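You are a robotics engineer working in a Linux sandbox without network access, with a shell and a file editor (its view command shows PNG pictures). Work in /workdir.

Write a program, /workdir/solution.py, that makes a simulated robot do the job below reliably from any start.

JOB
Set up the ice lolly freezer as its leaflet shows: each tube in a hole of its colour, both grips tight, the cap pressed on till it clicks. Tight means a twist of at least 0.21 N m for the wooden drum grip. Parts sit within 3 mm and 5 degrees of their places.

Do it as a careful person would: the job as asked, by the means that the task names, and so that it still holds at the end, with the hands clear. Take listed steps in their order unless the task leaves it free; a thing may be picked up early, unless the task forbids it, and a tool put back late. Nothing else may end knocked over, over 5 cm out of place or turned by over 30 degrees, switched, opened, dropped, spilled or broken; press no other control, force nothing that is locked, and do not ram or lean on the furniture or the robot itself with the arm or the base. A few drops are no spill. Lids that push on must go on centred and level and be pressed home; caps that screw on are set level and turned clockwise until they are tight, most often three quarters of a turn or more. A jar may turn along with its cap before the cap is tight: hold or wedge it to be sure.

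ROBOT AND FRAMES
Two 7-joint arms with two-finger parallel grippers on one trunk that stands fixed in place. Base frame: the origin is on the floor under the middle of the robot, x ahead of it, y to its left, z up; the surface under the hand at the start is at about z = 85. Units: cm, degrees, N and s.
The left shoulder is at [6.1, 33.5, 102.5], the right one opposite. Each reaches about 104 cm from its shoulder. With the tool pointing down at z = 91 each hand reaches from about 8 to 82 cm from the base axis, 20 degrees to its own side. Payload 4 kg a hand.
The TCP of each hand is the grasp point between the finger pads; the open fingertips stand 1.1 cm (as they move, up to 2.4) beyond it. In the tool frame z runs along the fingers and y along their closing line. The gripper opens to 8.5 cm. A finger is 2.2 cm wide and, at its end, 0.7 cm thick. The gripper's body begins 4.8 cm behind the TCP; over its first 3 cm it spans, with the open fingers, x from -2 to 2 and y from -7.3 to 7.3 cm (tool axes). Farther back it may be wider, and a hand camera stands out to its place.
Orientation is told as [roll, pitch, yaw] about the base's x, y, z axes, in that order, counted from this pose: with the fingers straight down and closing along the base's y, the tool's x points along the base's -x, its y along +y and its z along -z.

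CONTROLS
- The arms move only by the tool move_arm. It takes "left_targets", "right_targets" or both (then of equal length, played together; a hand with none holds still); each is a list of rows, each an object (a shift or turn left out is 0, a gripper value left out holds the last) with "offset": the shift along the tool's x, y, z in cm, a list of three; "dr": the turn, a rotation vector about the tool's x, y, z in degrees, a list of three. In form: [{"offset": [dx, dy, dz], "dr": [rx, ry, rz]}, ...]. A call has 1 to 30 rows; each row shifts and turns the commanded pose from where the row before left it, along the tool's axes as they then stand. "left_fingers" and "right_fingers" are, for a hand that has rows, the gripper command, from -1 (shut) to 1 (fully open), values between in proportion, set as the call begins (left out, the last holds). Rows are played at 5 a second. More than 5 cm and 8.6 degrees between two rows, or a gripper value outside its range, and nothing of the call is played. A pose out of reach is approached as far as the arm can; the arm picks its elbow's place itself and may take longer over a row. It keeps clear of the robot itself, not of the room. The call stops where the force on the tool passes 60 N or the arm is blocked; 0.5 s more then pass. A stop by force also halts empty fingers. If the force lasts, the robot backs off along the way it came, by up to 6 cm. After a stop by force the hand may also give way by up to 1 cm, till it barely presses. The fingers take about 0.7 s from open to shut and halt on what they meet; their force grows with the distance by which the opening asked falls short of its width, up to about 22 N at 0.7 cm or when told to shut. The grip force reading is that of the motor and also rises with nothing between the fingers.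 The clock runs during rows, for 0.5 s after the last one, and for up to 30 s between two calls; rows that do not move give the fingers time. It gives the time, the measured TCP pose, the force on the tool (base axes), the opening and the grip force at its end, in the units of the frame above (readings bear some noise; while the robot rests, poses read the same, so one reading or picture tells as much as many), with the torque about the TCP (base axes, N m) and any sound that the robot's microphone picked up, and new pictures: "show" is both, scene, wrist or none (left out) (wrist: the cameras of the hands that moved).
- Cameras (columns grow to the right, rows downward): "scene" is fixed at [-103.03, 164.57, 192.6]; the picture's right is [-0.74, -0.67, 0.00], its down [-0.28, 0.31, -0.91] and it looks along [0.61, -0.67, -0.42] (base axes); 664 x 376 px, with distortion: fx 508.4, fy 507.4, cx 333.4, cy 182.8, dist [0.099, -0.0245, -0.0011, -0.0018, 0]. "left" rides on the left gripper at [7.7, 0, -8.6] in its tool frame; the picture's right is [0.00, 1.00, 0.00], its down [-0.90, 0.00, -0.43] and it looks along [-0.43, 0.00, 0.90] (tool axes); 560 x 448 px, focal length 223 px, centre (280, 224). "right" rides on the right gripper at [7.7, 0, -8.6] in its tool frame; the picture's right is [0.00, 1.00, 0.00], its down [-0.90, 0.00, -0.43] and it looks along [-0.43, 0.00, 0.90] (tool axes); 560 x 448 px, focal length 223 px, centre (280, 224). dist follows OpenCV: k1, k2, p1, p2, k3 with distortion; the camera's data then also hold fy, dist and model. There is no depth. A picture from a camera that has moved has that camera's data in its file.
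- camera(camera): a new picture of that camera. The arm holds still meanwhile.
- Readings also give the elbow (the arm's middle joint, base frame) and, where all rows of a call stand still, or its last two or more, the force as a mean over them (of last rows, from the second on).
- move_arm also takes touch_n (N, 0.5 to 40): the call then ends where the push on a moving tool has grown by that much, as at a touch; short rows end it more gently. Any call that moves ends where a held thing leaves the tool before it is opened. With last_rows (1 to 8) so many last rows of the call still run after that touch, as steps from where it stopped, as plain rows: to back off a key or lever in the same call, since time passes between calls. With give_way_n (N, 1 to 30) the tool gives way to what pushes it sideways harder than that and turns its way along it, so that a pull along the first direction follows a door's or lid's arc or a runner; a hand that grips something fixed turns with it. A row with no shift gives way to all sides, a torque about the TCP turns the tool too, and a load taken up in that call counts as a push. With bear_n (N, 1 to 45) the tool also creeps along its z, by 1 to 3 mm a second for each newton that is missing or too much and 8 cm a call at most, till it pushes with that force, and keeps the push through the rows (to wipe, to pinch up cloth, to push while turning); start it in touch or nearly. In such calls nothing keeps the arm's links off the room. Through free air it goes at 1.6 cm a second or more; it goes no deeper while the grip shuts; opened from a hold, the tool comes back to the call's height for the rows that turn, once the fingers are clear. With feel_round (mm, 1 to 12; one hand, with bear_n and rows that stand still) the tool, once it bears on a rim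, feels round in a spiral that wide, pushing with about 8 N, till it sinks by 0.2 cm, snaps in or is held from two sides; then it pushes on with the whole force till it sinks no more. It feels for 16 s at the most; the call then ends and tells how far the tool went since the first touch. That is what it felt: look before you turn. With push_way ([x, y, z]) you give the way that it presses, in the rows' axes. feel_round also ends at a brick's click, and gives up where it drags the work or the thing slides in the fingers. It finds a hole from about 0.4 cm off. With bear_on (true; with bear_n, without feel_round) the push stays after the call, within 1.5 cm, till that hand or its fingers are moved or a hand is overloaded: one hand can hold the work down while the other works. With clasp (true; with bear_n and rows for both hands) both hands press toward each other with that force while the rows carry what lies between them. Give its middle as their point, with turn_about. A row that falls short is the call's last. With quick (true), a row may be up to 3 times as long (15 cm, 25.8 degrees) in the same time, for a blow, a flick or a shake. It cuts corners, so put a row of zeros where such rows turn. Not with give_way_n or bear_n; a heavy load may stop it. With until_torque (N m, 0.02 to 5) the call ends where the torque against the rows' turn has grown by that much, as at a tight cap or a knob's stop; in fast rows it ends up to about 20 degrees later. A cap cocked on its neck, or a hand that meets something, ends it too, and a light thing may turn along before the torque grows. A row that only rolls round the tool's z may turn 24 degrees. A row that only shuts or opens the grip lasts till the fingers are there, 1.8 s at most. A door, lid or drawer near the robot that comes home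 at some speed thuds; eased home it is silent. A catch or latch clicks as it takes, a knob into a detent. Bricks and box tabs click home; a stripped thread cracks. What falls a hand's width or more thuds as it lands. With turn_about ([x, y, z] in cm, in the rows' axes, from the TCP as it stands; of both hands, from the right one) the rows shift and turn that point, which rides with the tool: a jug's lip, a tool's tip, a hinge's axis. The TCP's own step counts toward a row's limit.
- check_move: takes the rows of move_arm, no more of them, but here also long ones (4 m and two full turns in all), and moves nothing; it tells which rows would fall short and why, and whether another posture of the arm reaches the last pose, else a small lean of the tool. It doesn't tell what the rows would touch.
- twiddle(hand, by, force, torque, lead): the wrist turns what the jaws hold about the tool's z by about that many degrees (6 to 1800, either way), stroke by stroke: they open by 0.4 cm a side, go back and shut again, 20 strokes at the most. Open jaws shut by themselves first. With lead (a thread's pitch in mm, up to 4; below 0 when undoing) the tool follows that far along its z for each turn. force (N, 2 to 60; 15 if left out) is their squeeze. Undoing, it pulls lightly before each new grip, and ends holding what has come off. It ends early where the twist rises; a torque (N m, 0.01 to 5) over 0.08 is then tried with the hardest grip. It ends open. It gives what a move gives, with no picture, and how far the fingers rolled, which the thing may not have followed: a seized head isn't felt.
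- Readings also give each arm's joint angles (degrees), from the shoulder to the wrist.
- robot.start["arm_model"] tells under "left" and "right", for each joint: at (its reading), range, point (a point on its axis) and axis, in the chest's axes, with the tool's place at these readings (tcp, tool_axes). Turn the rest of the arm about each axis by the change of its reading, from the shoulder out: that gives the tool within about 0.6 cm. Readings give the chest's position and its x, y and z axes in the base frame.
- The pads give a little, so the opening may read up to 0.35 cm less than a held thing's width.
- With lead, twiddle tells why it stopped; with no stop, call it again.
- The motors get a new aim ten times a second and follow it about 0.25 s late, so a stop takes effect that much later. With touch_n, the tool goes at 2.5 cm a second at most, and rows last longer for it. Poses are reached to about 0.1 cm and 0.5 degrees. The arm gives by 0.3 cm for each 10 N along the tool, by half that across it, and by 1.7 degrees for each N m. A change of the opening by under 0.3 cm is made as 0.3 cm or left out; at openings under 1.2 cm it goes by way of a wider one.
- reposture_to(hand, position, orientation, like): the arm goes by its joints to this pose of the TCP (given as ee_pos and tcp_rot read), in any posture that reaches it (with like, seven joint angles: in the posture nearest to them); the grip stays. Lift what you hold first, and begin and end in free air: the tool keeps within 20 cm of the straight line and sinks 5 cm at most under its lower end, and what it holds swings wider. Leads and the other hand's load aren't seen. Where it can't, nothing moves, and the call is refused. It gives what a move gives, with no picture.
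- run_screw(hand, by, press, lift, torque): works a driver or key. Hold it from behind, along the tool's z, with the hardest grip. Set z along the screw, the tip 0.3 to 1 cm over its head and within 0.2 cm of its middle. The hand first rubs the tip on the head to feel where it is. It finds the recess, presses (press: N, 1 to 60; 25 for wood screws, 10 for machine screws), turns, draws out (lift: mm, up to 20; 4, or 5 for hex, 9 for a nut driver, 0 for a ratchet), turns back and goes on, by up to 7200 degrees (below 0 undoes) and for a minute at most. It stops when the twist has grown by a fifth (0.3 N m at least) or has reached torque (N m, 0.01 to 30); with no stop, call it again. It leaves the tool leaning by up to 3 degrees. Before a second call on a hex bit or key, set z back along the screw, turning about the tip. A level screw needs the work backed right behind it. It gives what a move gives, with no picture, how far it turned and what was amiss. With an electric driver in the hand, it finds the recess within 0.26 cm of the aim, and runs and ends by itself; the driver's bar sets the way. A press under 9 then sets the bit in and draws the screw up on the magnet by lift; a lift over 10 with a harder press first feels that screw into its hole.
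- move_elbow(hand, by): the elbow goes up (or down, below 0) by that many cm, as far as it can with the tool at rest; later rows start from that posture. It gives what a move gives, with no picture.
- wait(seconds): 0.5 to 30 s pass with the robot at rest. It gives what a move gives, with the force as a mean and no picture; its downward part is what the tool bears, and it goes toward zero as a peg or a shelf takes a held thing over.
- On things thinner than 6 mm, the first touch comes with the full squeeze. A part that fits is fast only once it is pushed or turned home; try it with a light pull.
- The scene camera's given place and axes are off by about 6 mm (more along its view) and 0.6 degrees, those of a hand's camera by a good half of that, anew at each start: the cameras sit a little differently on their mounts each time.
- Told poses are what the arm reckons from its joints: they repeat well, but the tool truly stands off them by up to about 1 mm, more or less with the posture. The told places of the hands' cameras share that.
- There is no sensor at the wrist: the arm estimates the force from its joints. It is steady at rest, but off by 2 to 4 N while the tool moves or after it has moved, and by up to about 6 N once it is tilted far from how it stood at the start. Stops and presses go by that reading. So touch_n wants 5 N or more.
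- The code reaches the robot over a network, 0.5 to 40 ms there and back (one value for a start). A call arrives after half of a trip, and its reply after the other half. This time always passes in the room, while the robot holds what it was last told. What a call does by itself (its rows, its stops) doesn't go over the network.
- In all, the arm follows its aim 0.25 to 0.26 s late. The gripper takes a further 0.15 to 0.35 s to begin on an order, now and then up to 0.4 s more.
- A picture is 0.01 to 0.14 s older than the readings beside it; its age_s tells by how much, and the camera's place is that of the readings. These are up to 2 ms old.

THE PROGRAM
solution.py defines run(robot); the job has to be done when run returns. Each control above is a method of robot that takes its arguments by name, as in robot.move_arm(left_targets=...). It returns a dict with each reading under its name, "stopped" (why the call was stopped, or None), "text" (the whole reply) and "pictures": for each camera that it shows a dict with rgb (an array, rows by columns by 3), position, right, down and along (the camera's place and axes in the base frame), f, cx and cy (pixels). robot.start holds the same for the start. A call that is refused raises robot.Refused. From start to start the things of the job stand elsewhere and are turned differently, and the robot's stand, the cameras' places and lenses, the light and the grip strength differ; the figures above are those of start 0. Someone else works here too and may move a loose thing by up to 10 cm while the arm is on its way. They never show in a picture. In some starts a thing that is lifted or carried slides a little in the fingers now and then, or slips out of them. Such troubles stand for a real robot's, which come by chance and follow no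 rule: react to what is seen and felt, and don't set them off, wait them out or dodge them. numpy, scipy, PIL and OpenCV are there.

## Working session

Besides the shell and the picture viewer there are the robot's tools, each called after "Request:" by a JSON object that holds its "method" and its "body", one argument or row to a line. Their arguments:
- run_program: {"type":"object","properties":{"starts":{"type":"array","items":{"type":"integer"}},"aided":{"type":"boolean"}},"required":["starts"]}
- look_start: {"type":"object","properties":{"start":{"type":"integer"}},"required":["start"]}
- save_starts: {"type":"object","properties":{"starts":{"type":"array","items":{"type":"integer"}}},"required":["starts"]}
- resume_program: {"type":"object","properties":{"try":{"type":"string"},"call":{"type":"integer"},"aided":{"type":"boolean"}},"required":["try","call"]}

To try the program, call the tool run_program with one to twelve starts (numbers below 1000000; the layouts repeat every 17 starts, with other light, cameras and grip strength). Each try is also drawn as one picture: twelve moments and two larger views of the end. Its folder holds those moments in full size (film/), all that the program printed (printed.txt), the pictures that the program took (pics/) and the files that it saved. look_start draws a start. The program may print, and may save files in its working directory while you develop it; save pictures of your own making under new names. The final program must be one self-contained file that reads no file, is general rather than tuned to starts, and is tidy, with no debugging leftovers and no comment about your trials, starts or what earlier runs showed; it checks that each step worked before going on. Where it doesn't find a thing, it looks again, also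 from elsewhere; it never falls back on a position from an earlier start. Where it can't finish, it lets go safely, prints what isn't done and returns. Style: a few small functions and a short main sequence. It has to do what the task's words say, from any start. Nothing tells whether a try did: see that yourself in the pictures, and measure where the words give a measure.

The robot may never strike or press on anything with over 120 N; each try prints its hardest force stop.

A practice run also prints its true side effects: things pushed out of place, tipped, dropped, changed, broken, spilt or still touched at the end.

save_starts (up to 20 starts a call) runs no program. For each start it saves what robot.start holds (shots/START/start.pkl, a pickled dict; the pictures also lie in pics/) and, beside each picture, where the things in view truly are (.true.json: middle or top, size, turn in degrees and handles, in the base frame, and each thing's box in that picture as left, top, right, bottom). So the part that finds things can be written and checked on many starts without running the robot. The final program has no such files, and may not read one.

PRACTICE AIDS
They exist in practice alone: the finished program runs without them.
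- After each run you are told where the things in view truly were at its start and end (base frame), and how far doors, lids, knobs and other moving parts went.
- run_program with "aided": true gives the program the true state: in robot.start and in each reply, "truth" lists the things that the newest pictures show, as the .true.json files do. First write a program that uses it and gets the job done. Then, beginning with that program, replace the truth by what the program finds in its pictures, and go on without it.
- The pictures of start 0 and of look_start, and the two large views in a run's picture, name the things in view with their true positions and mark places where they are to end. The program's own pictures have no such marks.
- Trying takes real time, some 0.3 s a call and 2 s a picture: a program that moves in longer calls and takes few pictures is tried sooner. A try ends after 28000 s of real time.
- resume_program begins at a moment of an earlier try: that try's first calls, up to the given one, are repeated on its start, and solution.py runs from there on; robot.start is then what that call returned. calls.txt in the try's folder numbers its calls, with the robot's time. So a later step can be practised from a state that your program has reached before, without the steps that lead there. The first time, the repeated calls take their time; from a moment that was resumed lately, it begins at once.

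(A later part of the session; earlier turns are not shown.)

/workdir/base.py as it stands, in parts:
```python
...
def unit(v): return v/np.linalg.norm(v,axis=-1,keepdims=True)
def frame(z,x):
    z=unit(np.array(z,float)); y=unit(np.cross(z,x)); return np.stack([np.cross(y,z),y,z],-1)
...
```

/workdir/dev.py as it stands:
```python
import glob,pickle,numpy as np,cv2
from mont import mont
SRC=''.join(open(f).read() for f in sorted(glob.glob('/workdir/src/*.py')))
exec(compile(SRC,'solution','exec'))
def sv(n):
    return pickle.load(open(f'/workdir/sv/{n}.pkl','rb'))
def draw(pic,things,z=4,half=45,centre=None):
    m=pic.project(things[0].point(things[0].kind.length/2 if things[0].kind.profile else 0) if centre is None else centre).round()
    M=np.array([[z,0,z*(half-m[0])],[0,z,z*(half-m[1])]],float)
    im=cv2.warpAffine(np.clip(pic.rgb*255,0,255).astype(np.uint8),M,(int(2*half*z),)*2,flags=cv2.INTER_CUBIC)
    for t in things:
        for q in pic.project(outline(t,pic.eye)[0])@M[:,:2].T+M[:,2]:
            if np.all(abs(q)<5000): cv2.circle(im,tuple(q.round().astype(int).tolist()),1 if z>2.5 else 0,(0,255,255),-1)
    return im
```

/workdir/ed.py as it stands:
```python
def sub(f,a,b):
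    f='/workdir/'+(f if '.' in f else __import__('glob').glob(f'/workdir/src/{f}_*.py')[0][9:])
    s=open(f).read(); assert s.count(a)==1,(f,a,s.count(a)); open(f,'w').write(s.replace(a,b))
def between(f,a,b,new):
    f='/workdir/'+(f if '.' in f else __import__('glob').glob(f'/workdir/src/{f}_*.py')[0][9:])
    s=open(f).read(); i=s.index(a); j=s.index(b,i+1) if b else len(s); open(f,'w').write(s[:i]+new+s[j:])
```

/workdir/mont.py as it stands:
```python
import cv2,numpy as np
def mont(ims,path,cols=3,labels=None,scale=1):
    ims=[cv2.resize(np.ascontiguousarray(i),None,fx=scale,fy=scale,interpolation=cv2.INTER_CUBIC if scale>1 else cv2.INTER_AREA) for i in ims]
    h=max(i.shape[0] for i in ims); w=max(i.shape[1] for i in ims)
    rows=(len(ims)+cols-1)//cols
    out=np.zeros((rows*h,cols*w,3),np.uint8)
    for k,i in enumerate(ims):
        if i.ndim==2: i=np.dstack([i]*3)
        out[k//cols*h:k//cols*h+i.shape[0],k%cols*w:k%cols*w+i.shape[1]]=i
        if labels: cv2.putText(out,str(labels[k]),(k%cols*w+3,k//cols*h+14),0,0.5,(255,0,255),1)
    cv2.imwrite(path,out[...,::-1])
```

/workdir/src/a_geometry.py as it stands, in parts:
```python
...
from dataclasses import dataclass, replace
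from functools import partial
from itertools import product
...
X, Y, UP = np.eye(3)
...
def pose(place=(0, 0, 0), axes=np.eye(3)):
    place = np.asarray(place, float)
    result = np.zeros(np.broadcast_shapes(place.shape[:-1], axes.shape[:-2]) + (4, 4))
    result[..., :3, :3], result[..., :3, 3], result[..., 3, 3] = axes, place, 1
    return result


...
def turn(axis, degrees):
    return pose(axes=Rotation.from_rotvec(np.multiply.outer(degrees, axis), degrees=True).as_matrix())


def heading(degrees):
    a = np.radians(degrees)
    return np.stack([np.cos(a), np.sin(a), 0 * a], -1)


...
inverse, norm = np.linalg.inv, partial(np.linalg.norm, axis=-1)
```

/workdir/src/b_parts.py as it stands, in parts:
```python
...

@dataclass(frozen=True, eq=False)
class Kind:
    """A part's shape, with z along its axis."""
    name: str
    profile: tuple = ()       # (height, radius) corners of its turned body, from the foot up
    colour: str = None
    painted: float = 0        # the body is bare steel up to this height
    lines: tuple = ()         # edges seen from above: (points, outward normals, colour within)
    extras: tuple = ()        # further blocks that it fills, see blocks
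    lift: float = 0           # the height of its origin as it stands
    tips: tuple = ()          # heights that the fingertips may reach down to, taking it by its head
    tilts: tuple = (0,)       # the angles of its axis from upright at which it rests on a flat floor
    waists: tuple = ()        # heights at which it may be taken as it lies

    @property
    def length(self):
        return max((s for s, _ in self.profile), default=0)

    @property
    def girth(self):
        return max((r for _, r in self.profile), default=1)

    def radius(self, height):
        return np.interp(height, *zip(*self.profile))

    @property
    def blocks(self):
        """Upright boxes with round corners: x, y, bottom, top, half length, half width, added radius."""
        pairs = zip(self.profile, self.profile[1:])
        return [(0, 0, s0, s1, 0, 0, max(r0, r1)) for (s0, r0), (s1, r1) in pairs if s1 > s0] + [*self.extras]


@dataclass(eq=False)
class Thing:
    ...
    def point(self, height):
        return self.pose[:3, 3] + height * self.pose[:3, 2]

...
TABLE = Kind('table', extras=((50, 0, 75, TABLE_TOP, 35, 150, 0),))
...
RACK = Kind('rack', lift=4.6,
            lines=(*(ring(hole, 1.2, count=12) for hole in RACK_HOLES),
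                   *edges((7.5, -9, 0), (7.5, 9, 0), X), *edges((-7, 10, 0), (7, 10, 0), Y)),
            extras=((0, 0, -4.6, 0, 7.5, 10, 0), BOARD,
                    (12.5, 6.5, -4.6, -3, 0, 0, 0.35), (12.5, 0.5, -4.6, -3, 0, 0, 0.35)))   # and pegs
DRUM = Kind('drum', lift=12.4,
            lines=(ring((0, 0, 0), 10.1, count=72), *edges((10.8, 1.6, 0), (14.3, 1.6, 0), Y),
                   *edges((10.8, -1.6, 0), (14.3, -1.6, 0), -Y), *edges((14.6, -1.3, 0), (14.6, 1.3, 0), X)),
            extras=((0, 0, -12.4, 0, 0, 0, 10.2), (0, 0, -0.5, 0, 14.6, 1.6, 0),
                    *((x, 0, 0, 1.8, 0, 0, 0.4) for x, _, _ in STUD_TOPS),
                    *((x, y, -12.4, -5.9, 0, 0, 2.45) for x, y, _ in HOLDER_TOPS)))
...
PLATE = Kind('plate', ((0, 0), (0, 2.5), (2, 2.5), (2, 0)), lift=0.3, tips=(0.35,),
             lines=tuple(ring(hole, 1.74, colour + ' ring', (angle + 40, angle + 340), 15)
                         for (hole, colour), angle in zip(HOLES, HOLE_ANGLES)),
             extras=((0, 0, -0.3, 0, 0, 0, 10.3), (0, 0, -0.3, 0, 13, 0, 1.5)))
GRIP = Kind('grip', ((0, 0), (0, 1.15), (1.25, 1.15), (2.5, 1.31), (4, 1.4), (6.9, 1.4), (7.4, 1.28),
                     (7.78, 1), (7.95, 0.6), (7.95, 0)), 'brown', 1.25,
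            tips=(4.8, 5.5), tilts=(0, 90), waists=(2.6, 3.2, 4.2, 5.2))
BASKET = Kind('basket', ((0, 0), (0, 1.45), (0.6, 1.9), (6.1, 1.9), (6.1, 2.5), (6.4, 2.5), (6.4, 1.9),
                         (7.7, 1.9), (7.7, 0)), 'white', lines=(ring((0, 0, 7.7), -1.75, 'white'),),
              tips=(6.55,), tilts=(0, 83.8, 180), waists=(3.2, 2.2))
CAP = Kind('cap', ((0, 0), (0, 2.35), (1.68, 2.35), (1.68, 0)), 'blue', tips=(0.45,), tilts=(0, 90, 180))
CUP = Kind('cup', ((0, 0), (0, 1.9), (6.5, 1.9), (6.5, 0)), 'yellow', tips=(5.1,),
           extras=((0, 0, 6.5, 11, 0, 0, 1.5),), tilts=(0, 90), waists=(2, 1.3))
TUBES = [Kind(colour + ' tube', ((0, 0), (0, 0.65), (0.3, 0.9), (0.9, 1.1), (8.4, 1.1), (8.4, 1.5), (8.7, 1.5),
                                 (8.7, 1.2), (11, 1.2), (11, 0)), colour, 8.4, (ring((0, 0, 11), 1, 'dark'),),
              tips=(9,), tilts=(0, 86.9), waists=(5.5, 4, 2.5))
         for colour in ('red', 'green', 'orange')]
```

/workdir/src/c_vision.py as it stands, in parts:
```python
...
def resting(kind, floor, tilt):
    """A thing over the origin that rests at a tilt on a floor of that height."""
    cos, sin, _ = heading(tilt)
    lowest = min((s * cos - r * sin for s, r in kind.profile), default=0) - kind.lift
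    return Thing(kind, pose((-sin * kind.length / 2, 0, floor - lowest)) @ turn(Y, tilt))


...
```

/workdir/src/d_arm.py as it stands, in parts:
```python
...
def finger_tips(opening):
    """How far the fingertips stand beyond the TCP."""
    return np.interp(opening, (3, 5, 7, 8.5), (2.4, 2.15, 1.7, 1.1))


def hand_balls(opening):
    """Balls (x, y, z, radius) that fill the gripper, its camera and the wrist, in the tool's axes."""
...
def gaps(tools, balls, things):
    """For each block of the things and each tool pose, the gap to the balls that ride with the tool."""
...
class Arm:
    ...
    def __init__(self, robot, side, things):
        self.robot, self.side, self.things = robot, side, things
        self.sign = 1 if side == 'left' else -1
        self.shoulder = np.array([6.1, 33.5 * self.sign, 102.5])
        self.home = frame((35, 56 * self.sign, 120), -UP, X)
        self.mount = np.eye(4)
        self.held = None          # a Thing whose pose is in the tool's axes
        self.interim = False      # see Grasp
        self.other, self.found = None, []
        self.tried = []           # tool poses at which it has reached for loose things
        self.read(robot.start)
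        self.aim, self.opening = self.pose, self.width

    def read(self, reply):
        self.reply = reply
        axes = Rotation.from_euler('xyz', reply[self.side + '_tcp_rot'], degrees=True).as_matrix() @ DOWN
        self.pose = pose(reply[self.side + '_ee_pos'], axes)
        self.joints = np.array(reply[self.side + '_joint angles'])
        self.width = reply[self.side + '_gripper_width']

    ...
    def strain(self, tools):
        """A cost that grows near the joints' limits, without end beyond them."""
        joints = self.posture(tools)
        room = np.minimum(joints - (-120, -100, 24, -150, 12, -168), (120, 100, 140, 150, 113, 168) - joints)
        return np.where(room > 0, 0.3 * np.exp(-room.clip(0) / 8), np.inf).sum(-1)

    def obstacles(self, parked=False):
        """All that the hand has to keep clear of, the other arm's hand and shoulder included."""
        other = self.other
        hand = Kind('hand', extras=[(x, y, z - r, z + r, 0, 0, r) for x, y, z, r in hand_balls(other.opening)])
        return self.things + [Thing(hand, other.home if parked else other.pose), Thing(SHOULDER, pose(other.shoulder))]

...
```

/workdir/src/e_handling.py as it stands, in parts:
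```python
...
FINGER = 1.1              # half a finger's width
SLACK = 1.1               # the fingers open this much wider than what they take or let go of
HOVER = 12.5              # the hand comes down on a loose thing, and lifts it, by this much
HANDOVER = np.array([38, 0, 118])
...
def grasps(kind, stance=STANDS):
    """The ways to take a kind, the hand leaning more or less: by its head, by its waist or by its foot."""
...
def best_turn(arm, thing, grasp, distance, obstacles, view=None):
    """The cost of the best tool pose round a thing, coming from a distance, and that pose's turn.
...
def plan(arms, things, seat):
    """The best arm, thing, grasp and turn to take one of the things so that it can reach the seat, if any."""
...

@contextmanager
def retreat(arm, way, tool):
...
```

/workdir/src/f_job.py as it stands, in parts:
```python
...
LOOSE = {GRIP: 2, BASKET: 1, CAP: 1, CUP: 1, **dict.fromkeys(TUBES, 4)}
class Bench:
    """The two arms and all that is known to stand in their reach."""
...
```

```bash
cd /workdir; cat > cases.py <<'E'
from dev import *
import sys,time
np.set_printoptions(precision=1,suppress=True,linewidth=200)
K={k.name:k for k in [*LOOSE,DRUM,PLATE,RACK,TABLE]}
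class Rb:
    class Refused(Exception): pass
    start=pickle.load(open('/workdir/shots/0/start.pkl','rb'))
def load(run,t):
    st=min(pickle.load(open(f'/workdir/runs/{run}/steps.pkl','rb')),key=lambda s:abs(s['time']-t))
    b=Bench(Rb); b.things[:]=[Thing(K[k],p,s,u) for k,p,s,u in st['things']]; b.placed[:]=[b.things[i] for i in st['placed']]
    for a in b.arms: a.pose=a.aim=a.home
    return b
CASES=[('100',3116,'red tube',(47.9,1.3,87.1),(0.1,-0.99,0.05)),('102',2848,'orange tube',(39.3,6.5,91.3),(0,0,1)),('103',1366,'grip',(50.26,20.3,89.78),(0,0,1)),
 ('103',3072,'red tube',(28.65,14.05,87.1),(-0.34,0.94,0.05)),('103',4456,'cup',(15.18,-35.52,86.9),(0.43,-0.9,0)),('104',1088,'grip',(48.3,-12.64,87.2),(1,0,0)),
 ('105',2222,'red tube',(23.4,25.3,86.8),(-1,-0.03,-0.05)),('107',1742,'basket',(44.77,30.38,88.09),(-0.72,0.69,0.09)),('107',2699,'red tube',(38,4.9,91.1),(0.0,0.42,0.9)),('101',1679,'grip',(38.95,2.35,87.2),(0.99,0.16,0))]
def case(i):
    s,t,name,mid,ax=CASES[i]; b=load('024_start'+s,t); k=K[name]; ax=unit(np.array(ax,float))
    b.things[:]=[o for o in b.things if not (o.kind is k and o not in b.placed and (norm(o.middle-mid)<3 or o.score<0.4))]
    th=Thing(k,frame(np.array(mid)-k.length/2*ax,ax,-UP if ax[2]<0.99 else X),0.6); b.things.append(th)
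    return b,th
E
cat > u6.py <<'E'
from cases import *
rng=np.random.default_rng(0)
for i in range(len(CASES)):
    b,th=case(i); k=th.kind; print('==',CASES[i][:4])
    names=[t.kind.name for t in b.left.obstacles() if t is not th for _ in t.kind.blocks]
    for slack in (1.1,0.7):
      for arm in b.arms:
        ob=[o for o in arm.obstacles() if o is not th]; best=[]
        for h in np.arange(0.9,k.length-0.3,0.8):
            w=2*k.radius(np.array([h-0.8,h,h+0.8])).max(); N=1500
            lean=rng.uniform(-180,180,N); spin=rng.uniform(0,360,N); depth=rng.uniform(0.25,1.2,N)
            hold=pose(np.outer(finger_tips(w)-depth,UP))@turn(Y,180-lean)@pose(-h*UP)
            tools=th.pose@turn(UP,spin)@inverse(hold)
            ok=(tools[:,2,2]<-0.2)&((abs(lean)>35)&(abs(lean)<145)|(abs(lean)<=35)&(h>k.length-3.5)|(abs(lean)>=145)&(h<3.5)); tools,lean,spin=tools[ok],lean[ok],spin[ok]
            path=pose(np.multiply.outer((0,.12,.25,.45,.7,1),-HOVER*tools[:,:3,2]))@tools
            st=arm.strain(path).max(0); ok=np.isfinite(st)
            if not ok.any(): continue
            g=gaps(path[:,ok],hand_balls(w+slack),ob).min(1); j=np.minimum(g,0.6).sum(0)+10*g.min(0); j=j.argmax()
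            best.append((g[:,j].min(),h,lean[ok][j],np.degrees(np.arcsin(abs(tools[ok][j,2,1]))),np.degrees(np.arccos(-tools[ok][j,2,2])),names[g[:,j].argmin()],(g.min(0)>0.2).sum()))
        best.sort(reverse=True)
        print('  ',slack,arm.side[0],*['gap %.2f h%.1f lean%.0f roll%.0f tilt%.0f %s n%d |'%x for x in best[:2]])
E
export OMP_NUM_THREADS=1; time python u6.py
```

```text
== ('100', 3116, 'red tube', (47.9, 1.3, 87.1))
   1.1 l gap 0.03 h9.7 lean-95 roll22 tilt23 rack n0 | gap 0.01 h8.9 lean-98 roll24 tilt26 rack n0 |
   1.1 r gap -0.02 h9.7 lean-77 roll15 tilt18 rack n0 | gap -0.04 h8.9 lean-77 roll20 tilt22 rack n0 |
   0.7 l gap 0.08 h9.7 lean112 roll24 tilt35 rack n0 | gap 0.07 h7.3 lean-90 roll22 tilt22 rack n0 |
   0.7 r gap 0.20 h8.9 lean-70 roll18 tilt25 rack n1 | gap 0.15 h9.7 lean79 roll20 tilt21 rack n0 |
== ('102', 2848, 'orange tube', (39.3, 6.5, 91.3))
   1.1 l gap 0.40 h1.7 lean-36 roll0 tilt36 drum n1 | gap 0.16 h2.5 lean-40 roll0 tilt40 drum n0 |
   1.1 r gap 1.22 h4.1 lean-48 roll0 tilt48 drum n25 | gap 1.18 h5.7 lean61 roll0 tilt61 drum n25 |
   0.7 l gap 0.05 h4.1 lean-47 roll0 tilt47 drum n0 | gap -0.06 h4.9 lean70 roll0 tilt70 drum n0 |
   0.7 r gap 1.22 h4.1 lean56 roll0 tilt56 drum n30 | gap 1.14 h2.5 lean53 roll0 tilt53 drum n18 |
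== ('103', 1366, 'grip', (50.26, 20.3, 89.78))
   1.1 l gap -0.28 h5.7 lean16 roll0 tilt16 drum n0 | gap -0.30 h6.5 lean-16 roll0 tilt16 drum n0 |
   1.1 r gap -0.41 h5.7 lean52 roll0 tilt52 drum n0 | gap -0.45 h6.5 lean-54 roll0 tilt54 drum n0 |
   0.7 l gap -0.17 h6.5 lean18 roll0 tilt18 drum n0 | gap -0.23 h1.7 lean-40 roll0 tilt40 drum n0 |
   0.7 r gap -0.13 h7.3 lean72 roll0 tilt72 drum n0 | gap -0.22 h6.5 lean-70 roll0 tilt70 drum n0 |
== ('103', 3072, 'red tube', (28.65, 14.05, 87.1))
   1.1 l gap -0.18 h2.5 lean96 roll29 tilt30 rack n0 | gap -0.20 h4.1 lean109 roll26 tilt33 rack n0 |
   1.1 r gap -0.11 h1.7 lean100 roll8 tilt15 drum n0 | gap -0.14 h0.9 lean107 roll4 tilt20 rack n0 |
   0.7 l gap -0.15 h4.1 lean97 roll32 tilt33 rack n0 | gap -0.19 h0.9 lean111 roll16 tilt29 rack n0 |
   0.7 r gap -0.06 h2.5 lean113 roll5 tilt26 green tube n0 | gap -0.09 h1.7 lean110 roll8 tilt24 green tube n0 |
== ('103', 4456, 'cup', (15.18, -35.52, 86.9))
   1.1 l gap 0.63 h4.9 lean94 roll22 tilt22 table n3 | gap 0.48 h5.7 lean97 roll16 tilt17 table n1 |
   1.1 r gap 2.14 h0.9 lean158 roll25 tilt70 table n32 | gap 1.97 h1.7 lean-38 roll27 tilt56 table n38 |
   0.7 l gap 0.64 h4.9 lean96 roll23 tilt23 table n1 | gap 0.17 h5.7 lean92 roll28 tilt28 table n0 |
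   0.7 r gap 2.06 h0.9 lean163 roll26 tilt75 table n31 | gap 1.83 h1.7 lean-39 roll25 tilt55 table n50 |
== ('104', 1088, 'grip', (48.3, -12.64, 87.2))
   1.1 l gap 1.02 h0.9 lean-83 roll2 tilt8 rack n9 | gap 0.92 h2.5 lean103 roll1 tilt14 rack n16 |
   1.1 r gap 0.83 h1.7 lean97 roll3 tilt8 rack n7 | gap 0.81 h2.5 lean92 roll1 tilt3 rack n9 |
   0.7 l gap 0.96 h2.5 lean88 roll4 tilt5 rack n12 | gap 0.92 h1.7 lean-90 roll5 tilt5 rack n12 |
   0.7 r gap 0.93 h1.7 lean95 roll3 tilt6 rack n15 | gap 0.83 h0.9 lean-85 roll7 tilt8 rack n17 |
== ('105', 2222, 'red tube', (23.4, 25.3, 86.8))
   1.1 l gap 1.00 h8.1 lean115 roll3 tilt22 table n7 | gap 0.95 h8.9 lean107 roll0 tilt15 table n8 |
   1.1 r gap 1.10 h8.9 lean112 roll0 tilt19 table n23 | gap 1.10 h8.1 lean-90 roll6 tilt7 table n17 |
   0.7 l gap 1.06 h8.1 lean105 roll1 tilt12 table n12 | gap 0.77 h9.7 lean112 roll0 tilt19 table n8 |
   0.7 r gap 1.02 h8.1 lean101 roll2 tilt8 table n19 | gap 0.90 h8.9 lean-83 roll7 tilt12 table n20 |
== ('107', 1742, 'basket', (44.77, 30.38, 88.09))
   1.1 l gap 1.27 h7.3 lean-90 roll14 tilt15 plate n34 | gap 1.04 h6.5 lean74 roll20 tilt23 rack n34 |
   1.1 r gap -1.34 h1.7 lean-148 roll48 tilt74 table n0 | gap -1.55 h3.3 lean-150 roll53 tilt78 rack n0 |
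   0.7 l gap 1.16 h7.3 lean84 roll22 tilt22 rack n44 | gap 1.14 h6.5 lean81 roll14 tilt14 drum n38 |
   0.7 r gap -1.55 h1.7 lean-143 roll49 tilt72 drum n0 | gap -1.56 h0.9 lean-136 roll46 tilt66 drum n0 |
== ('107', 2699, 'red tube', (38, 4.9, 91.1))
   1.1 l gap 1.29 h2.5 lean-38 roll18 tilt26 rack n6 | gap 1.24 h3.3 lean-37 roll21 tilt30 drum n7 |
   1.1 r gap 2.02 h4.1 lean-65 roll16 tilt48 drum n49 | gap 1.98 h4.9 lean-79 roll16 tilt61 drum n43 |
   0.7 l gap 1.19 h3.3 lean-55 roll1 tilt30 rack n9 | gap 1.05 h4.1 lean-38 roll21 tilt31 drum n6 |
   0.7 r gap 2.29 h4.9 lean71 roll9 tilt48 rack n48 | gap 2.18 h4.1 lean74 roll16 tilt56 rack n36 |
== ('101', 1679, 'grip', (38.95, 2.35, 87.2))
   1.1 l gap 0.63 h2.5 lean-65 roll4 tilt26 rack n16 | gap 0.61 h7.3 lean-83 roll4 tilt8 rack n15 |
   1.1 r gap 0.63 h7.3 lean-82 roll3 tilt9 rack n23 | gap 0.47 h2.5 lean-65 roll4 tilt25 green tube n7 |
   0.7 l gap 0.62 h7.3 lean80 roll10 tilt15 rack n20 | gap 0.61 h2.5 lean-70 roll8 tilt21 green tube n14 |
   0.7 r gap 0.60 h7.3 lean-73 roll0 tilt17 rack n12 | gap 0.59 h2.5 lean72 roll1 tilt18 rack n10 |
real	1m35.024s
user	1m32.776s
sys	0m1.122s
```

```bash
cd /workdir; for f in runs/02[0-4]_*/printed.txt; do grep -B1 "Trouble: .* is not where it was" $f | grep fit | sed "s/^/${f:14:3} /" | awk '{$2="";$3="";print}' | sed 's/moved.*pics/pics/; s/  */ /g' | cut -c1-110; done | head -60; echo; awk '/^\[[0-9]+\]/{t=substr($1,2)+0} t>=2252&&t<=2335' runs/024_start100/printed.txt | grep -v "^     " | sed 's/  */ /g; s/ q \[.*\]//' | cut -c1-170 | tail -32
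```

```text
[2273] l move_a 3 [ 38. 2.41 113.69] F [ 0.1 -1.5 0.3] w 2.27
[2279] l move_a 27 [ 29.59 -6.63 108.82] F [ 0.3 -0.4 -0.9] w 2.27
[2280] l move_a 3 [ 33.22 -12.68 104.84] F [-0.3 -0.2 0.4] w 2.27
[2281] check_hold #97 orange tube lean 0.1 foot [-0.01 0. 11.38] -> lean -0.1 foot [ 0. 0.1 11.33] s0.56 (0.6s)
[2283] l move_a 3 [ 32.9 -12.83 102.33] F [-3. -1.9 1.3] w 2.27
[2285] l move_a 11 {'touch_n': 6} [ 32.86 -12.86 101.71] F [-0.6 -0.5 -0.4] w 2.27 stopped in row 9 (left hand): the force on the tool changed by as much as was asked; th
[2285] lower -> short 4.58 aside [-0.28 -0.27] (0.0s)
[2302] l move_a 2 {'bear_n': 7, 'feel_round': 4} [ 32.9 -12.81 101.73] F [1.9 0.6 5.9] w 2.27
[2303] l move_a 7 {'touch_n': 6} [ 32.73 -12.87 101.74] F [ 0.6 -0.5 -0.3] w 2.27 stopped in row 4 (left hand): the force on the tool changed by as much as was asked; the
[2303] lower -> short 4.61 aside [-0.41 -0.28] (0.0s)
[2304] l move_a 2 [ 32.71 -12.84 104.66] F [-0.6 -0.5 -1. ] w 2.27
Trouble: the orange tube does not go in
Trouble: the red tube is not in its place
[2304] set_aside orange tube
[2306] l move_a 2 [ 32.72 -12.8 108.73] F [ 0.2 -1. -0.7] w 2.27
[2307] l move_a 3 [ 33.18 -7.56 104.72] F [ 0.2 -1.9 -1. ] w 2.27
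[2307] check_hold #98 orange tube lean -0.1 foot [ 0. 0.1 11.33] -> lean 9.5 foot [-1.53 0.05 11.24] s0.57 (0.6s)
[2309] l move_a 2 [ 32.83 -7.72 104.79] F [-0.1 0.1 0.1] w 2.27
[2310] check_hold #99 orange tube lean 9.5 foot [-1.53 0.05 11.24] -> lean 9.2 foot [-1.5 0.03 11.24] s0.60 (0.5s)
[2312] l move_a 3 [ 32.77 -7.64 102.24] F [ 0. -1.4 0.3] w 2.27
[2314] l move_a 10 {'touch_n': 6} [ 32.81 -7.64 100.73] F [ 0.4 -1.8 0.6] w 2.27
[2316] l move_a 7 {'touch_n': 6} [32.81 -7.59 97.71] F [-0.1 -1. 0.4] w 2.27
[2318] l move_a 8 {'touch_n': 6} [32.81 -7.61 97.17] F [ 0.3 -0.6 3.2] w 2.27
[2318] lower -> short 0.03 aside [-0. 0.05] (0.0s)
[2319] l move_a 1 {'left_fingers': -0.20705882352941174} [32.73 -7.49 97.01] F [-0.9 1. 1.7] w 3.33
[2320] l move_a 3 [ 32.76 -7.63 101.07] F [-1.6 -1.2 -0.6] w 3.36
[2322] l move_a 2 [ 32.84 -7.69 104.76] F [ 0.6 -0.8 -0.7] w 3.36
[2324] l move_a 1 {'left_fingers': 1.0} [ 32.83 -7.68 104.71] F [ 0.5 -0.8 -0.6] w 8.51
[2326] l move_a 7 [ 22.21 12.16 115.45] F [-0.8 -0.3 -0.2] w 8.51
[2330] l move_a 8 [ 22.15 36.16 115.34] F [ 0.2 -0.8 -1. ] w 8.51
[2332] l move_e 0 [ 22.15 36.11 115.41] F [-0.1 -1.1 -0.6] w 8.51
[2334] l move_a 8 [ 22.18 60.12 115.38] F [-0.1 -1.6 -0.4] w 8.51sed: -e expression #1, char 9: unknown option to 's'
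sed: -e expression #1, char 9: unknown option to 's'
sed: -e expression #1, char 9: unknown option to 's'
sed: -e expression #1, char 9: unknown option to 's'
sed: -e expression #1, char 9: unknown option to 's'
sed: -e expression #1, char 9: unknown option to 's'
sed: -e expression #1, char 9: unknown option to 's'
sed: -e expression #1, char 9: unknown option to 's'
sed: -e expression #1, char 9: unknown option to 's'
sed: -e expression #1, char 9: unknown option to 's'
sed: -e expression #1, char 9: unknown option to 's'
sed: -e expression #1, char 9: unknown option to 's'
sed: -e expression #1, char 9: unknown option to 's'
sed: -e expression #1, char 9: unknown option to 's'
sed: -e expression #1, char 9: unknown option to 's'
sed: -e expression #1, char 9: unknown option to 's'
sed: -e expression #1, char 9: unknown option to 's'
sed: -e expression #1, char 9: unknown option to 's'
sed: -e expression #1, char 9: unknown option to 's'
sed: -e expression #1, char 9: unknown option to 's'
sed: -e expression #1, char 9: unknown option to 's'
sed: -e expression #1, char 9: unknown option to 's'
sed: -e expression #1, char 9: unknown option to 's'
sed: -e expression #1, char 9: unknown option to 's'
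sed: -e expression #1, char 9: unknown option to 's'
sed: -e expression #1, char 9: unknown option to 's'
sed: -e expression #1, char 9: unknown option to 's'
sed: -e expression #1, char 9: unknown option to 's'
sed: -e expression #1, char 9: unknown option to 's'
sed: -e expression #1, char 9: unknown option to 's'
sed: -e expression #1, char 9: unknown option to 's'
sed: -e expression #1, char 9: unknown option to 's'
sed: -e expression #1, char 9: unknown option to 's'
sed: -e expression #1, char 9: unknown option to 's'
sed: -e expression #1, char 9: unknown option to 's'
sed: -e expression #1, char 9: unknown option to 's'
sed: -e expression #1, char 9: unknown option to 's'
sed: -e expression #1, char 9: unknown option to 's'
sed: -e expression #1, char 9: unknown option to 's'
sed: -e expression #1, char 9: unknown option to 's'
sed: -e expression #1, char 9: unknown option to 's'
```

```bash
cd /workdir; cat > u7.py <<'E'
import glob,re,pickle,numpy as np
np.set_printoptions(precision=2,suppress=True,linewidth=200)
out=[]
for f in sorted(glob.glob('runs/02[0-4]_*/printed.txt')):
    L=open(f).read().split('\n'); plan=None
    for i,l in enumerate(L):
        if 'plan -> ' in l and 'None' not in l: plan=l
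        if 'Trouble' in l and 'not where it was' in l and plan:
            fit=[x for x in L[max(0,i-6):i] if 'fit#' in x]
            if fit: out.append(f"{f[14:].split('/')[0]} {plan.split()[4][:4]} {re.search(r' s(0\S+)',plan)[1]}>{re.search(r' s(0\S+)',fit[-1])[1]}n{fit[-1].split('pics')[1].count(',')+1}")
print(*out,sep='; ')
for s in (100,101,102,103,104,105,106,107):
    R=[]
    for st in pickle.load(open(f'runs/024_start{s}/steps.pkl','rb')):
        for k,p,sc,u in st['things']:
            if k=='rack':
                r=(round(p[0,3],2),round(p[1,3],2),round(np.degrees(np.arctan2(p[1,0],p[0,0])),1),round(sc,2))
                if not R or R[-1]!=r: R.append(r)
    print(s,*[tuple(map(float,r)) for r in R[:6]])
E
python u7.py;  awk '/^\[[0-9]+\]/{t=substr($1,2)+0} t>=560&&t<=585' runs/024_start101/printed.txt | grep -v "^     " | sed 's/  */ /g; s/ q \[.*\]//' | cut -c1-170 | head -14
```

```text
49 grip 0.00>0.07n1; 49 grip 0.00>0.07n1; 49 grip 0.00>0.09n1; 57 grip 0.59>0.34n2; 59 oran 0.25>0.12n1; 59 oran 0.30>0.23n2; 57 plat 0.66>0.40n2; 64 cap 0.81>0.38n2; 69 oran 0.27>0.24n1; 69 oran 0.27>0.09n1; 69 oran 0.28>0.02n1; 69 oran 0.25>0.12n1; 74 plat 0.78>0.40n2; 100 grip 0.34>0.18n1; 100 grip 0.32>0.19n1; 100 oran 0.29>0.27n2; 101 grip 0.47>0.23n1; 101 grip 0.28>0.21n1; 101 grip 0.29>0.19n1; 101 grip 0.33>0.05n1; 101 grip 0.28>0.11n1; 101 grip 0.26>0.23n2; 102 grip 0.35>0.18n1; 103 bask 0.31>0.19n1; 103 bask 0.35>0.16n1; 103 bask 0.29>0.08n1; 103 bask 0.36>0.23n1; 104 grip 0.34>0.23n1; 104 grip 0.31>0.14n1; 104 grip 0.30>0.10n1; 104 grip 0.22>0.20n1; 104 grip 0.22>0.19n1; 104 grip 0.12>0.20n1; 104 grip 0.22>0.12n1; 104 grip 0.20>0.21n1; 104 grip 0.12>0.22n1; 104 grip 0.12>0.19n1; 105 oran 0.37>0.29n2; 105 oran 0.35>0.18n2; 105 oran 0.34>0.16n1; 105 oran 0.32>0.14n1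; 105 oran 0.33>0.09n1; 105 cup 0.27>0.08n1; 107 oran 0.32>0.08n1; 107 oran 0.32>0.20n1; 107 oran 0.34>0.23n1; 107 oran 0.28>0.09n1; 107 cup 0.50>0.26n2; 107 oran 0.32>0.15n1; 107 cup 0.28>0.28n2; 85 plat 0.73>0.39n2
100 (38.14, -5.1, 0.0, 0.69) (38.15, -5.09, 0.0, 0.65) (38.14, -5.1, -0.0, 0.65) (38.15, -5.1, -0.0, 0.67) (38.13, -5.11, -0.0, 0.65) (38.15, -5.13, 0.0, 0.66)
101 (28.05, 0.1, -0.1, 0.67) (28.04, 0.08, -0.0, 0.65) (28.04, 0.09, -0.0, 0.66) (28.05, 0.1, -0.0, 0.65) (28.04, 0.09, -0.1, 0.68) (28.01, 0.08, -0.0, 0.64)
102 (28.01, -9.97, -0.0, 0.66) (28.01, -9.98, 0.0, 0.66) (28.02, -9.97, -0.0, 0.62) (28.01, -9.98, 0.0, 0.62) (28.03, -9.98, -0.0, 0.67) (28.03, -9.96, 0.0, 0.83)
103 (28.44, -5.68, 0.8, 0.59) (28.46, -5.69, 0.8, 0.6) (28.45, -5.67, 0.8, 0.59) (28.45, -5.7, 0.8, 0.6) (28.46, -5.68, 0.7, 0.63) (28.44, -5.69, 0.8, 0.68)
104 (27.99, -15.0, -0.0, 0.67) (27.98, -15.0, 0.0, 0.66) (27.99, -14.99, -0.0, 0.66) (27.99, -14.99, 0.0, 0.7) (27.98, -14.98, -0.0, 0.69) (27.99, -14.97, -0.0, 0.71)
105 (33.9, -6.04, -0.4, 0.6) (33.9, -6.04, -0.3, 0.62) (33.92, -6.03, -0.3, 0.59) (33.9, -6.04, -0.3, 0.6) (33.9, -6.04, -0.3, 0.64) (33.89, -6.04, -0.4, 0.69)
106 (27.92, -9.96, 0.1, 0.58) (27.92, -9.97, 0.1, 0.53) (27.91, -9.96, 0.1, 0.52) (27.9, -9.95, 0.1, 0.5) (27.9, -9.96, 0.1, 0.51) (27.91, -9.96, 0.0, 0.76)
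107 (27.99, -10.0, 0.1, 0.65) (28.0, -9.98, 0.1, 0.63) (27.99, -10.0, 0.1, 0.67) (27.99, -10.0, 0.1, 0.65) (27.98, -10.0, 0.1, 0.63) (27.99, -9.97, 0.1, 0.68)
[560] survey -> right
[560] TRUTH right []
[560] LOOSE right ['grip [38.96 2.35 87.2 ] ax[ 0.99 0.16 -0. ] s0.47', 'grip [47.58 2.18 89. ] ax[-0.76 0.33 -0.56] s0.35']
[560] install ======== grip
[560] plan -> right grip [38.96 2.35 87.2 ] ax[ 0.99 0.16 -0. ] s0.47 lean -75.0 foot [2.51 0. 2.23] spin 0 (1.3s)
```

```bash
cd /workdir; cp -r src src_024; cat > e31.py <<'E'
from ed import *
sub('a',"from functools import partial","from functools import cache, partial")
sub('b',"# heights at which it may be taken as it lies","# heights at which it may be taken from the side")
sub('b',"waists=(2.6, 3.2, 4.2, 5.2))","waists=(2.6, 3.2, 4.2, 5.2, 6.3))")
sub('b',"waists=(3.2, 2.2))","waists=(3.2, 2.2, 4.7, 7.6))")
sub('b',"waists=(2, 1.3))","waists=(2, 1.3, 5.2))")
sub('b',"waists=(5.5, 4, 2.5))","waists=(5.5, 4, 2.5, 6.7, 10))")
sub('d',"self.interim = False      # see Grasp","self.passes = 0           # see Grasp")
sub('d','''    def obstacles(self, parked=False):''','''    def obstacles(self, parked=False):''')
between('e','@dataclass\nclass Grasp','@contextmanager','''@dataclass(frozen=True, eq=False)
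class Grasp:
    hold: np.ndarray          # the thing's pose in the tool's axes
    width: float
    cost: float = 0
    passes: int = 0           # how often the thing has to change hands till it is held by its head
    drag: float = 0           # it is first drawn this far along its axis, out from under something


def grasp_at(kind, height, lean, depth, cost, passes=0, roll=0):
    """The fingertips pass the axis by depth at a height, the hand leaning away from the head's side."""
    width = 2 * kind.radius(height - np.cos(np.radians(lean)) / 2)
    hold = pose((0, 0, finger_tips(width) - depth)) @ turn(Y, 180 - lean) @ pose(-height * UP) @ turn(UP, roll)
    return Grasp(hold, width, cost, passes)


def deepest(kind, height, lean, roll=0):
    """How far the fingertips may pass the axis of a lying thing and keep off the floor."""
    cos, sin, _ = abs(heading(lean))
    dip = (kind.radius(height) + SLACK / 2 + 0.35) * abs(heading(roll)[1])
    return (resting(kind, 0, kind.tilts[1]).point(height)[2] - 0.3 - dip - FINGER * cos) / sin


def by_head(kind, tips, lean, cost, depth=0.5):
    cos, sin, _ = abs(heading(lean))
    return replace(grasp_at(kind, tips + depth * cos + FINGER * sin, lean, depth, cost), width=2 * kind.radius(tips + 0.5))


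def by_foot(kind, lean):
    cos, sin, _ = abs(heading(lean))
    return grasp_at(kind, min(HEEL, kind.length - 0.45) - cos / 2 - FINGER * sin, 180 - lean, 0.5, 0.03 * abs(lean), 1)
''' + '''

PLACEHOLDER

''')
E
echo skip
```

```text
skip
```

```bash
cd /workdir; cat > u8.py <<'E'
"""which waist grasps can be handed over, offering the head (H) or the foot (F)"""
from cases import *
b=Bench(Rb); b.things[:]=[]
for a in b.arms: a.pose=a.aim=a.home
def feas(kind,h,lean,end,giver):
    w=2*kind.radius(h); depth=1.0
    hold=pose((0,0,finger_tips(w)-depth))@turn(Y,180-lean)@pose(-h*UP)
    axis=end*hold[:3,2]; rise=90-np.degrees(np.arccos(max(-axis[2],-1)))/2
    head=heading(rise)@np.array([-giver.sign*Y,UP,X])
    shown=frame(HANDOVER,end*head,X)@pose(-kind.length/2*UP)
    tools=shown@turn(UP,np.array([0,180]))@turn(UP,90)@inverse(hold)
    tool=tools[(giver.strain(tools)+2*tools[:,2,2]).argmin()]
    giver.pose=tool; giver.opening=w; giver.held=Thing(kind,hold); t=giver.other
    c=giver.strain(tool)+min(g.cost+best_turn(t,giver.load,g,HOVER,t.obstacles())[0] for g in grasps(kind,end))
    giver.held=None; giver.pose=giver.home
    return c
leans=(45,-45,60,-60,75,-75,90,-90,105,-105,120,-120,135,-135,150,-150)
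print(' '*14,*[f'{l:7d}' for l in leans])
for kind,hs in ((TUBES[0],(2.5,4,5.5,6.7,10)),(GRIP,(2.6,3.2,4.2,5.2,6.3)),(BASKET,(2.2,3.2,4.7,7.6)),(CUP,(1.3,2,3.5,5.2))):
    for h in hs:
        print(f'{kind.name:9s}{h:5.1f}',*[('%3s/%-3s'%tuple('-' if np.isinf(c) else f'{c:.1f}' for c in (feas(kind,h,l,1,b.right),feas(kind,h,l,-1,b.left)))) for l in leans],flush=True)
E
export OMP_NUM_THREADS=1; time python u8.py
```

```text
                    45     -45      60     -60      75     -75      90     -90     105    -105     120    -120     135    -135     150    -150
red tube   2.5 1.0/3.5 0.5/3.5 0.3/4.2 0.2/4.2 0.1/-   0.1/-   0.1/-   0.1/-   0.1/-   0.1/-   0.1/-   0.1/-   0.1/-   0.1/-   0.1/-   0.1/-  
red tube   4.0 1.2/0.8 0.8/0.8 0.4/1.0 0.3/1.0 0.1/1.4 0.1/1.4 0.1/2.0 0.1/2.0 0.1/2.9 0.1/3.1 0.1/5.6 0.1/5.6 0.1/-   0.1/-   0.1/-   0.1/-  
red tube   5.5 1.5/0.2 1.4/0.2 0.6/0.2 0.6/0.2 0.2/0.2 0.2/0.2 0.1/0.3 0.1/0.3 0.1/0.5 0.1/0.5 0.1/1.2 0.1/1.2 0.1/2.4 0.1/2.4 0.1/-   0.1/-  
red tube   6.7 3.5/0.1 3.5/0.1 1.7/0.1 1.7/0.1 1.0/0.1 0.9/0.1 0.5/0.1 0.5/0.1 0.3/0.1 0.3/0.1 0.2/0.4 0.2/0.4 0.2/1.1 0.2/1.3 0.3/-   0.3/-  
red tube  10.0   -/0.1   -/0.1   -/0.1   -/0.1   -/0.1   -/0.1   -/0.1   -/0.1   -/0.1   -/0.1   -/0.2   -/0.2 4.4/0.5 4.4/0.9 3.2/-   3.2/-  
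grip       2.6 2.2/2.2 2.2/2.2 1.2/2.7 1.2/2.7 0.6/3.5 0.6/3.5 0.4/5.1 0.4/5.1 0.2/-   0.2/-   0.2/-   0.2/-   0.2/-   0.2/-   0.2/-   0.2/-  
grip       3.2 3.5/1.3 3.5/1.3 1.9/1.6 1.9/1.6 1.2/2.2 1.0/2.2 0.6/2.9 0.6/2.9 0.5/4.6 0.5/4.9 0.3/-   0.3/-   0.3/-   0.3/-   0.3/-   0.3/-  
grip       4.2   -/0.4   -/0.4 4.7/0.5 4.7/0.5 2.4/0.7 2.2/0.7 1.5/1.1 1.5/1.1 1.0/1.8 1.0/2.0 0.8/4.1 0.8/4.1 0.7/-   0.7/-   0.7/-   0.7/-  
grip       5.2   -/0.2   -/0.2   -/0.2   -/0.2 5.0/0.2 4.6/0.2 3.1/0.3 3.1/0.3 2.4/0.6 2.4/0.7 1.8/1.5 1.8/1.5 1.4/2.8 1.4/2.8 1.3/-   1.3/-  
grip       6.3   -/0.1   -/0.1   -/0.1   -/0.1 6.4/0.1 6.3/0.1 4.7/0.1 4.7/0.1 4.4/0.2 4.4/0.2 3.5/0.4 3.5/0.5 2.8/1.3 2.8/1.4 2.0/-   2.0/-  
basket     2.2 1.2/0.6 0.9/0.6 0.3/0.9 0.3/0.9 0.1/1.2 0.1/1.2 0.1/1.5 0.1/1.5 0.1/-   0.1/-   0.1/-   0.1/-   0.1/-   0.1/-   0.1/-   0.1/-  
basket     3.2 1.6/0.3 1.5/0.3 0.6/0.4 0.6/0.4 0.2/0.7 0.2/0.7 0.1/1.0 0.1/1.0 0.1/2.0 0.1/2.6 0.1/-   0.1/-   0.1/-   0.1/-   0.1/-   0.1/-  
basket     4.7   -/0.1   -/0.1 2.4/0.1 2.4/0.1 1.3/0.2 0.6/0.2 0.3/0.3 0.3/0.3 0.2/0.6 0.2/1.2 0.1/2.2 0.1/2.2 0.1/-   0.1/-   0.2/-   0.2/-  
basket     7.6   -/0.1   -/0.1   -/0.1   -/0.1   -/0.1   -/0.1 1.6/0.1 1.6/0.1 1.3/0.1 1.3/0.1 1.1/0.2 1.1/0.3 0.7/0.7 0.7/1.2 0.5/-   0.5/-  
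cup        1.3 1.4/0.8 1.1/0.8 0.4/1.1 0.3/1.1 0.1/1.3 0.1/1.3 0.1/1.8 0.1/1.8 0.1/-   0.1/-   0.1/-   0.1/-   0.1/-   0.1/-   0.1/-   0.1/-  
cup        2.0 1.7/0.7 1.7/0.7 0.7/1.0 0.7/1.0 0.3/1.2 0.3/1.2 0.1/1.5 0.1/1.5 0.1/-   0.1/-   0.1/-   0.1/-   0.1/-   0.1/-   0.1/-   0.1/-  
cup        3.5   -/0.3   -/0.3 3.0/0.3 3.0/0.3 1.5/0.5 0.7/0.5 0.4/0.8 0.4/0.8 0.2/1.5 0.2/2.2 0.2/-   0.2/-   0.2/-   0.2/-   0.2/-   0.2/-  
cup        5.2   -/0.1   -/0.1   -/0.1   -/0.1 3.5/0.1 3.0/0.1 1.3/0.2 1.3/0.2 1.0/0.4 1.0/0.7 0.7/1.4 0.7/1.4 0.5/2.8 0.5/2.8 0.4/-   0.4/-  
real	0m30.534s
user	0m30.352s
sys	0m0.092s
```

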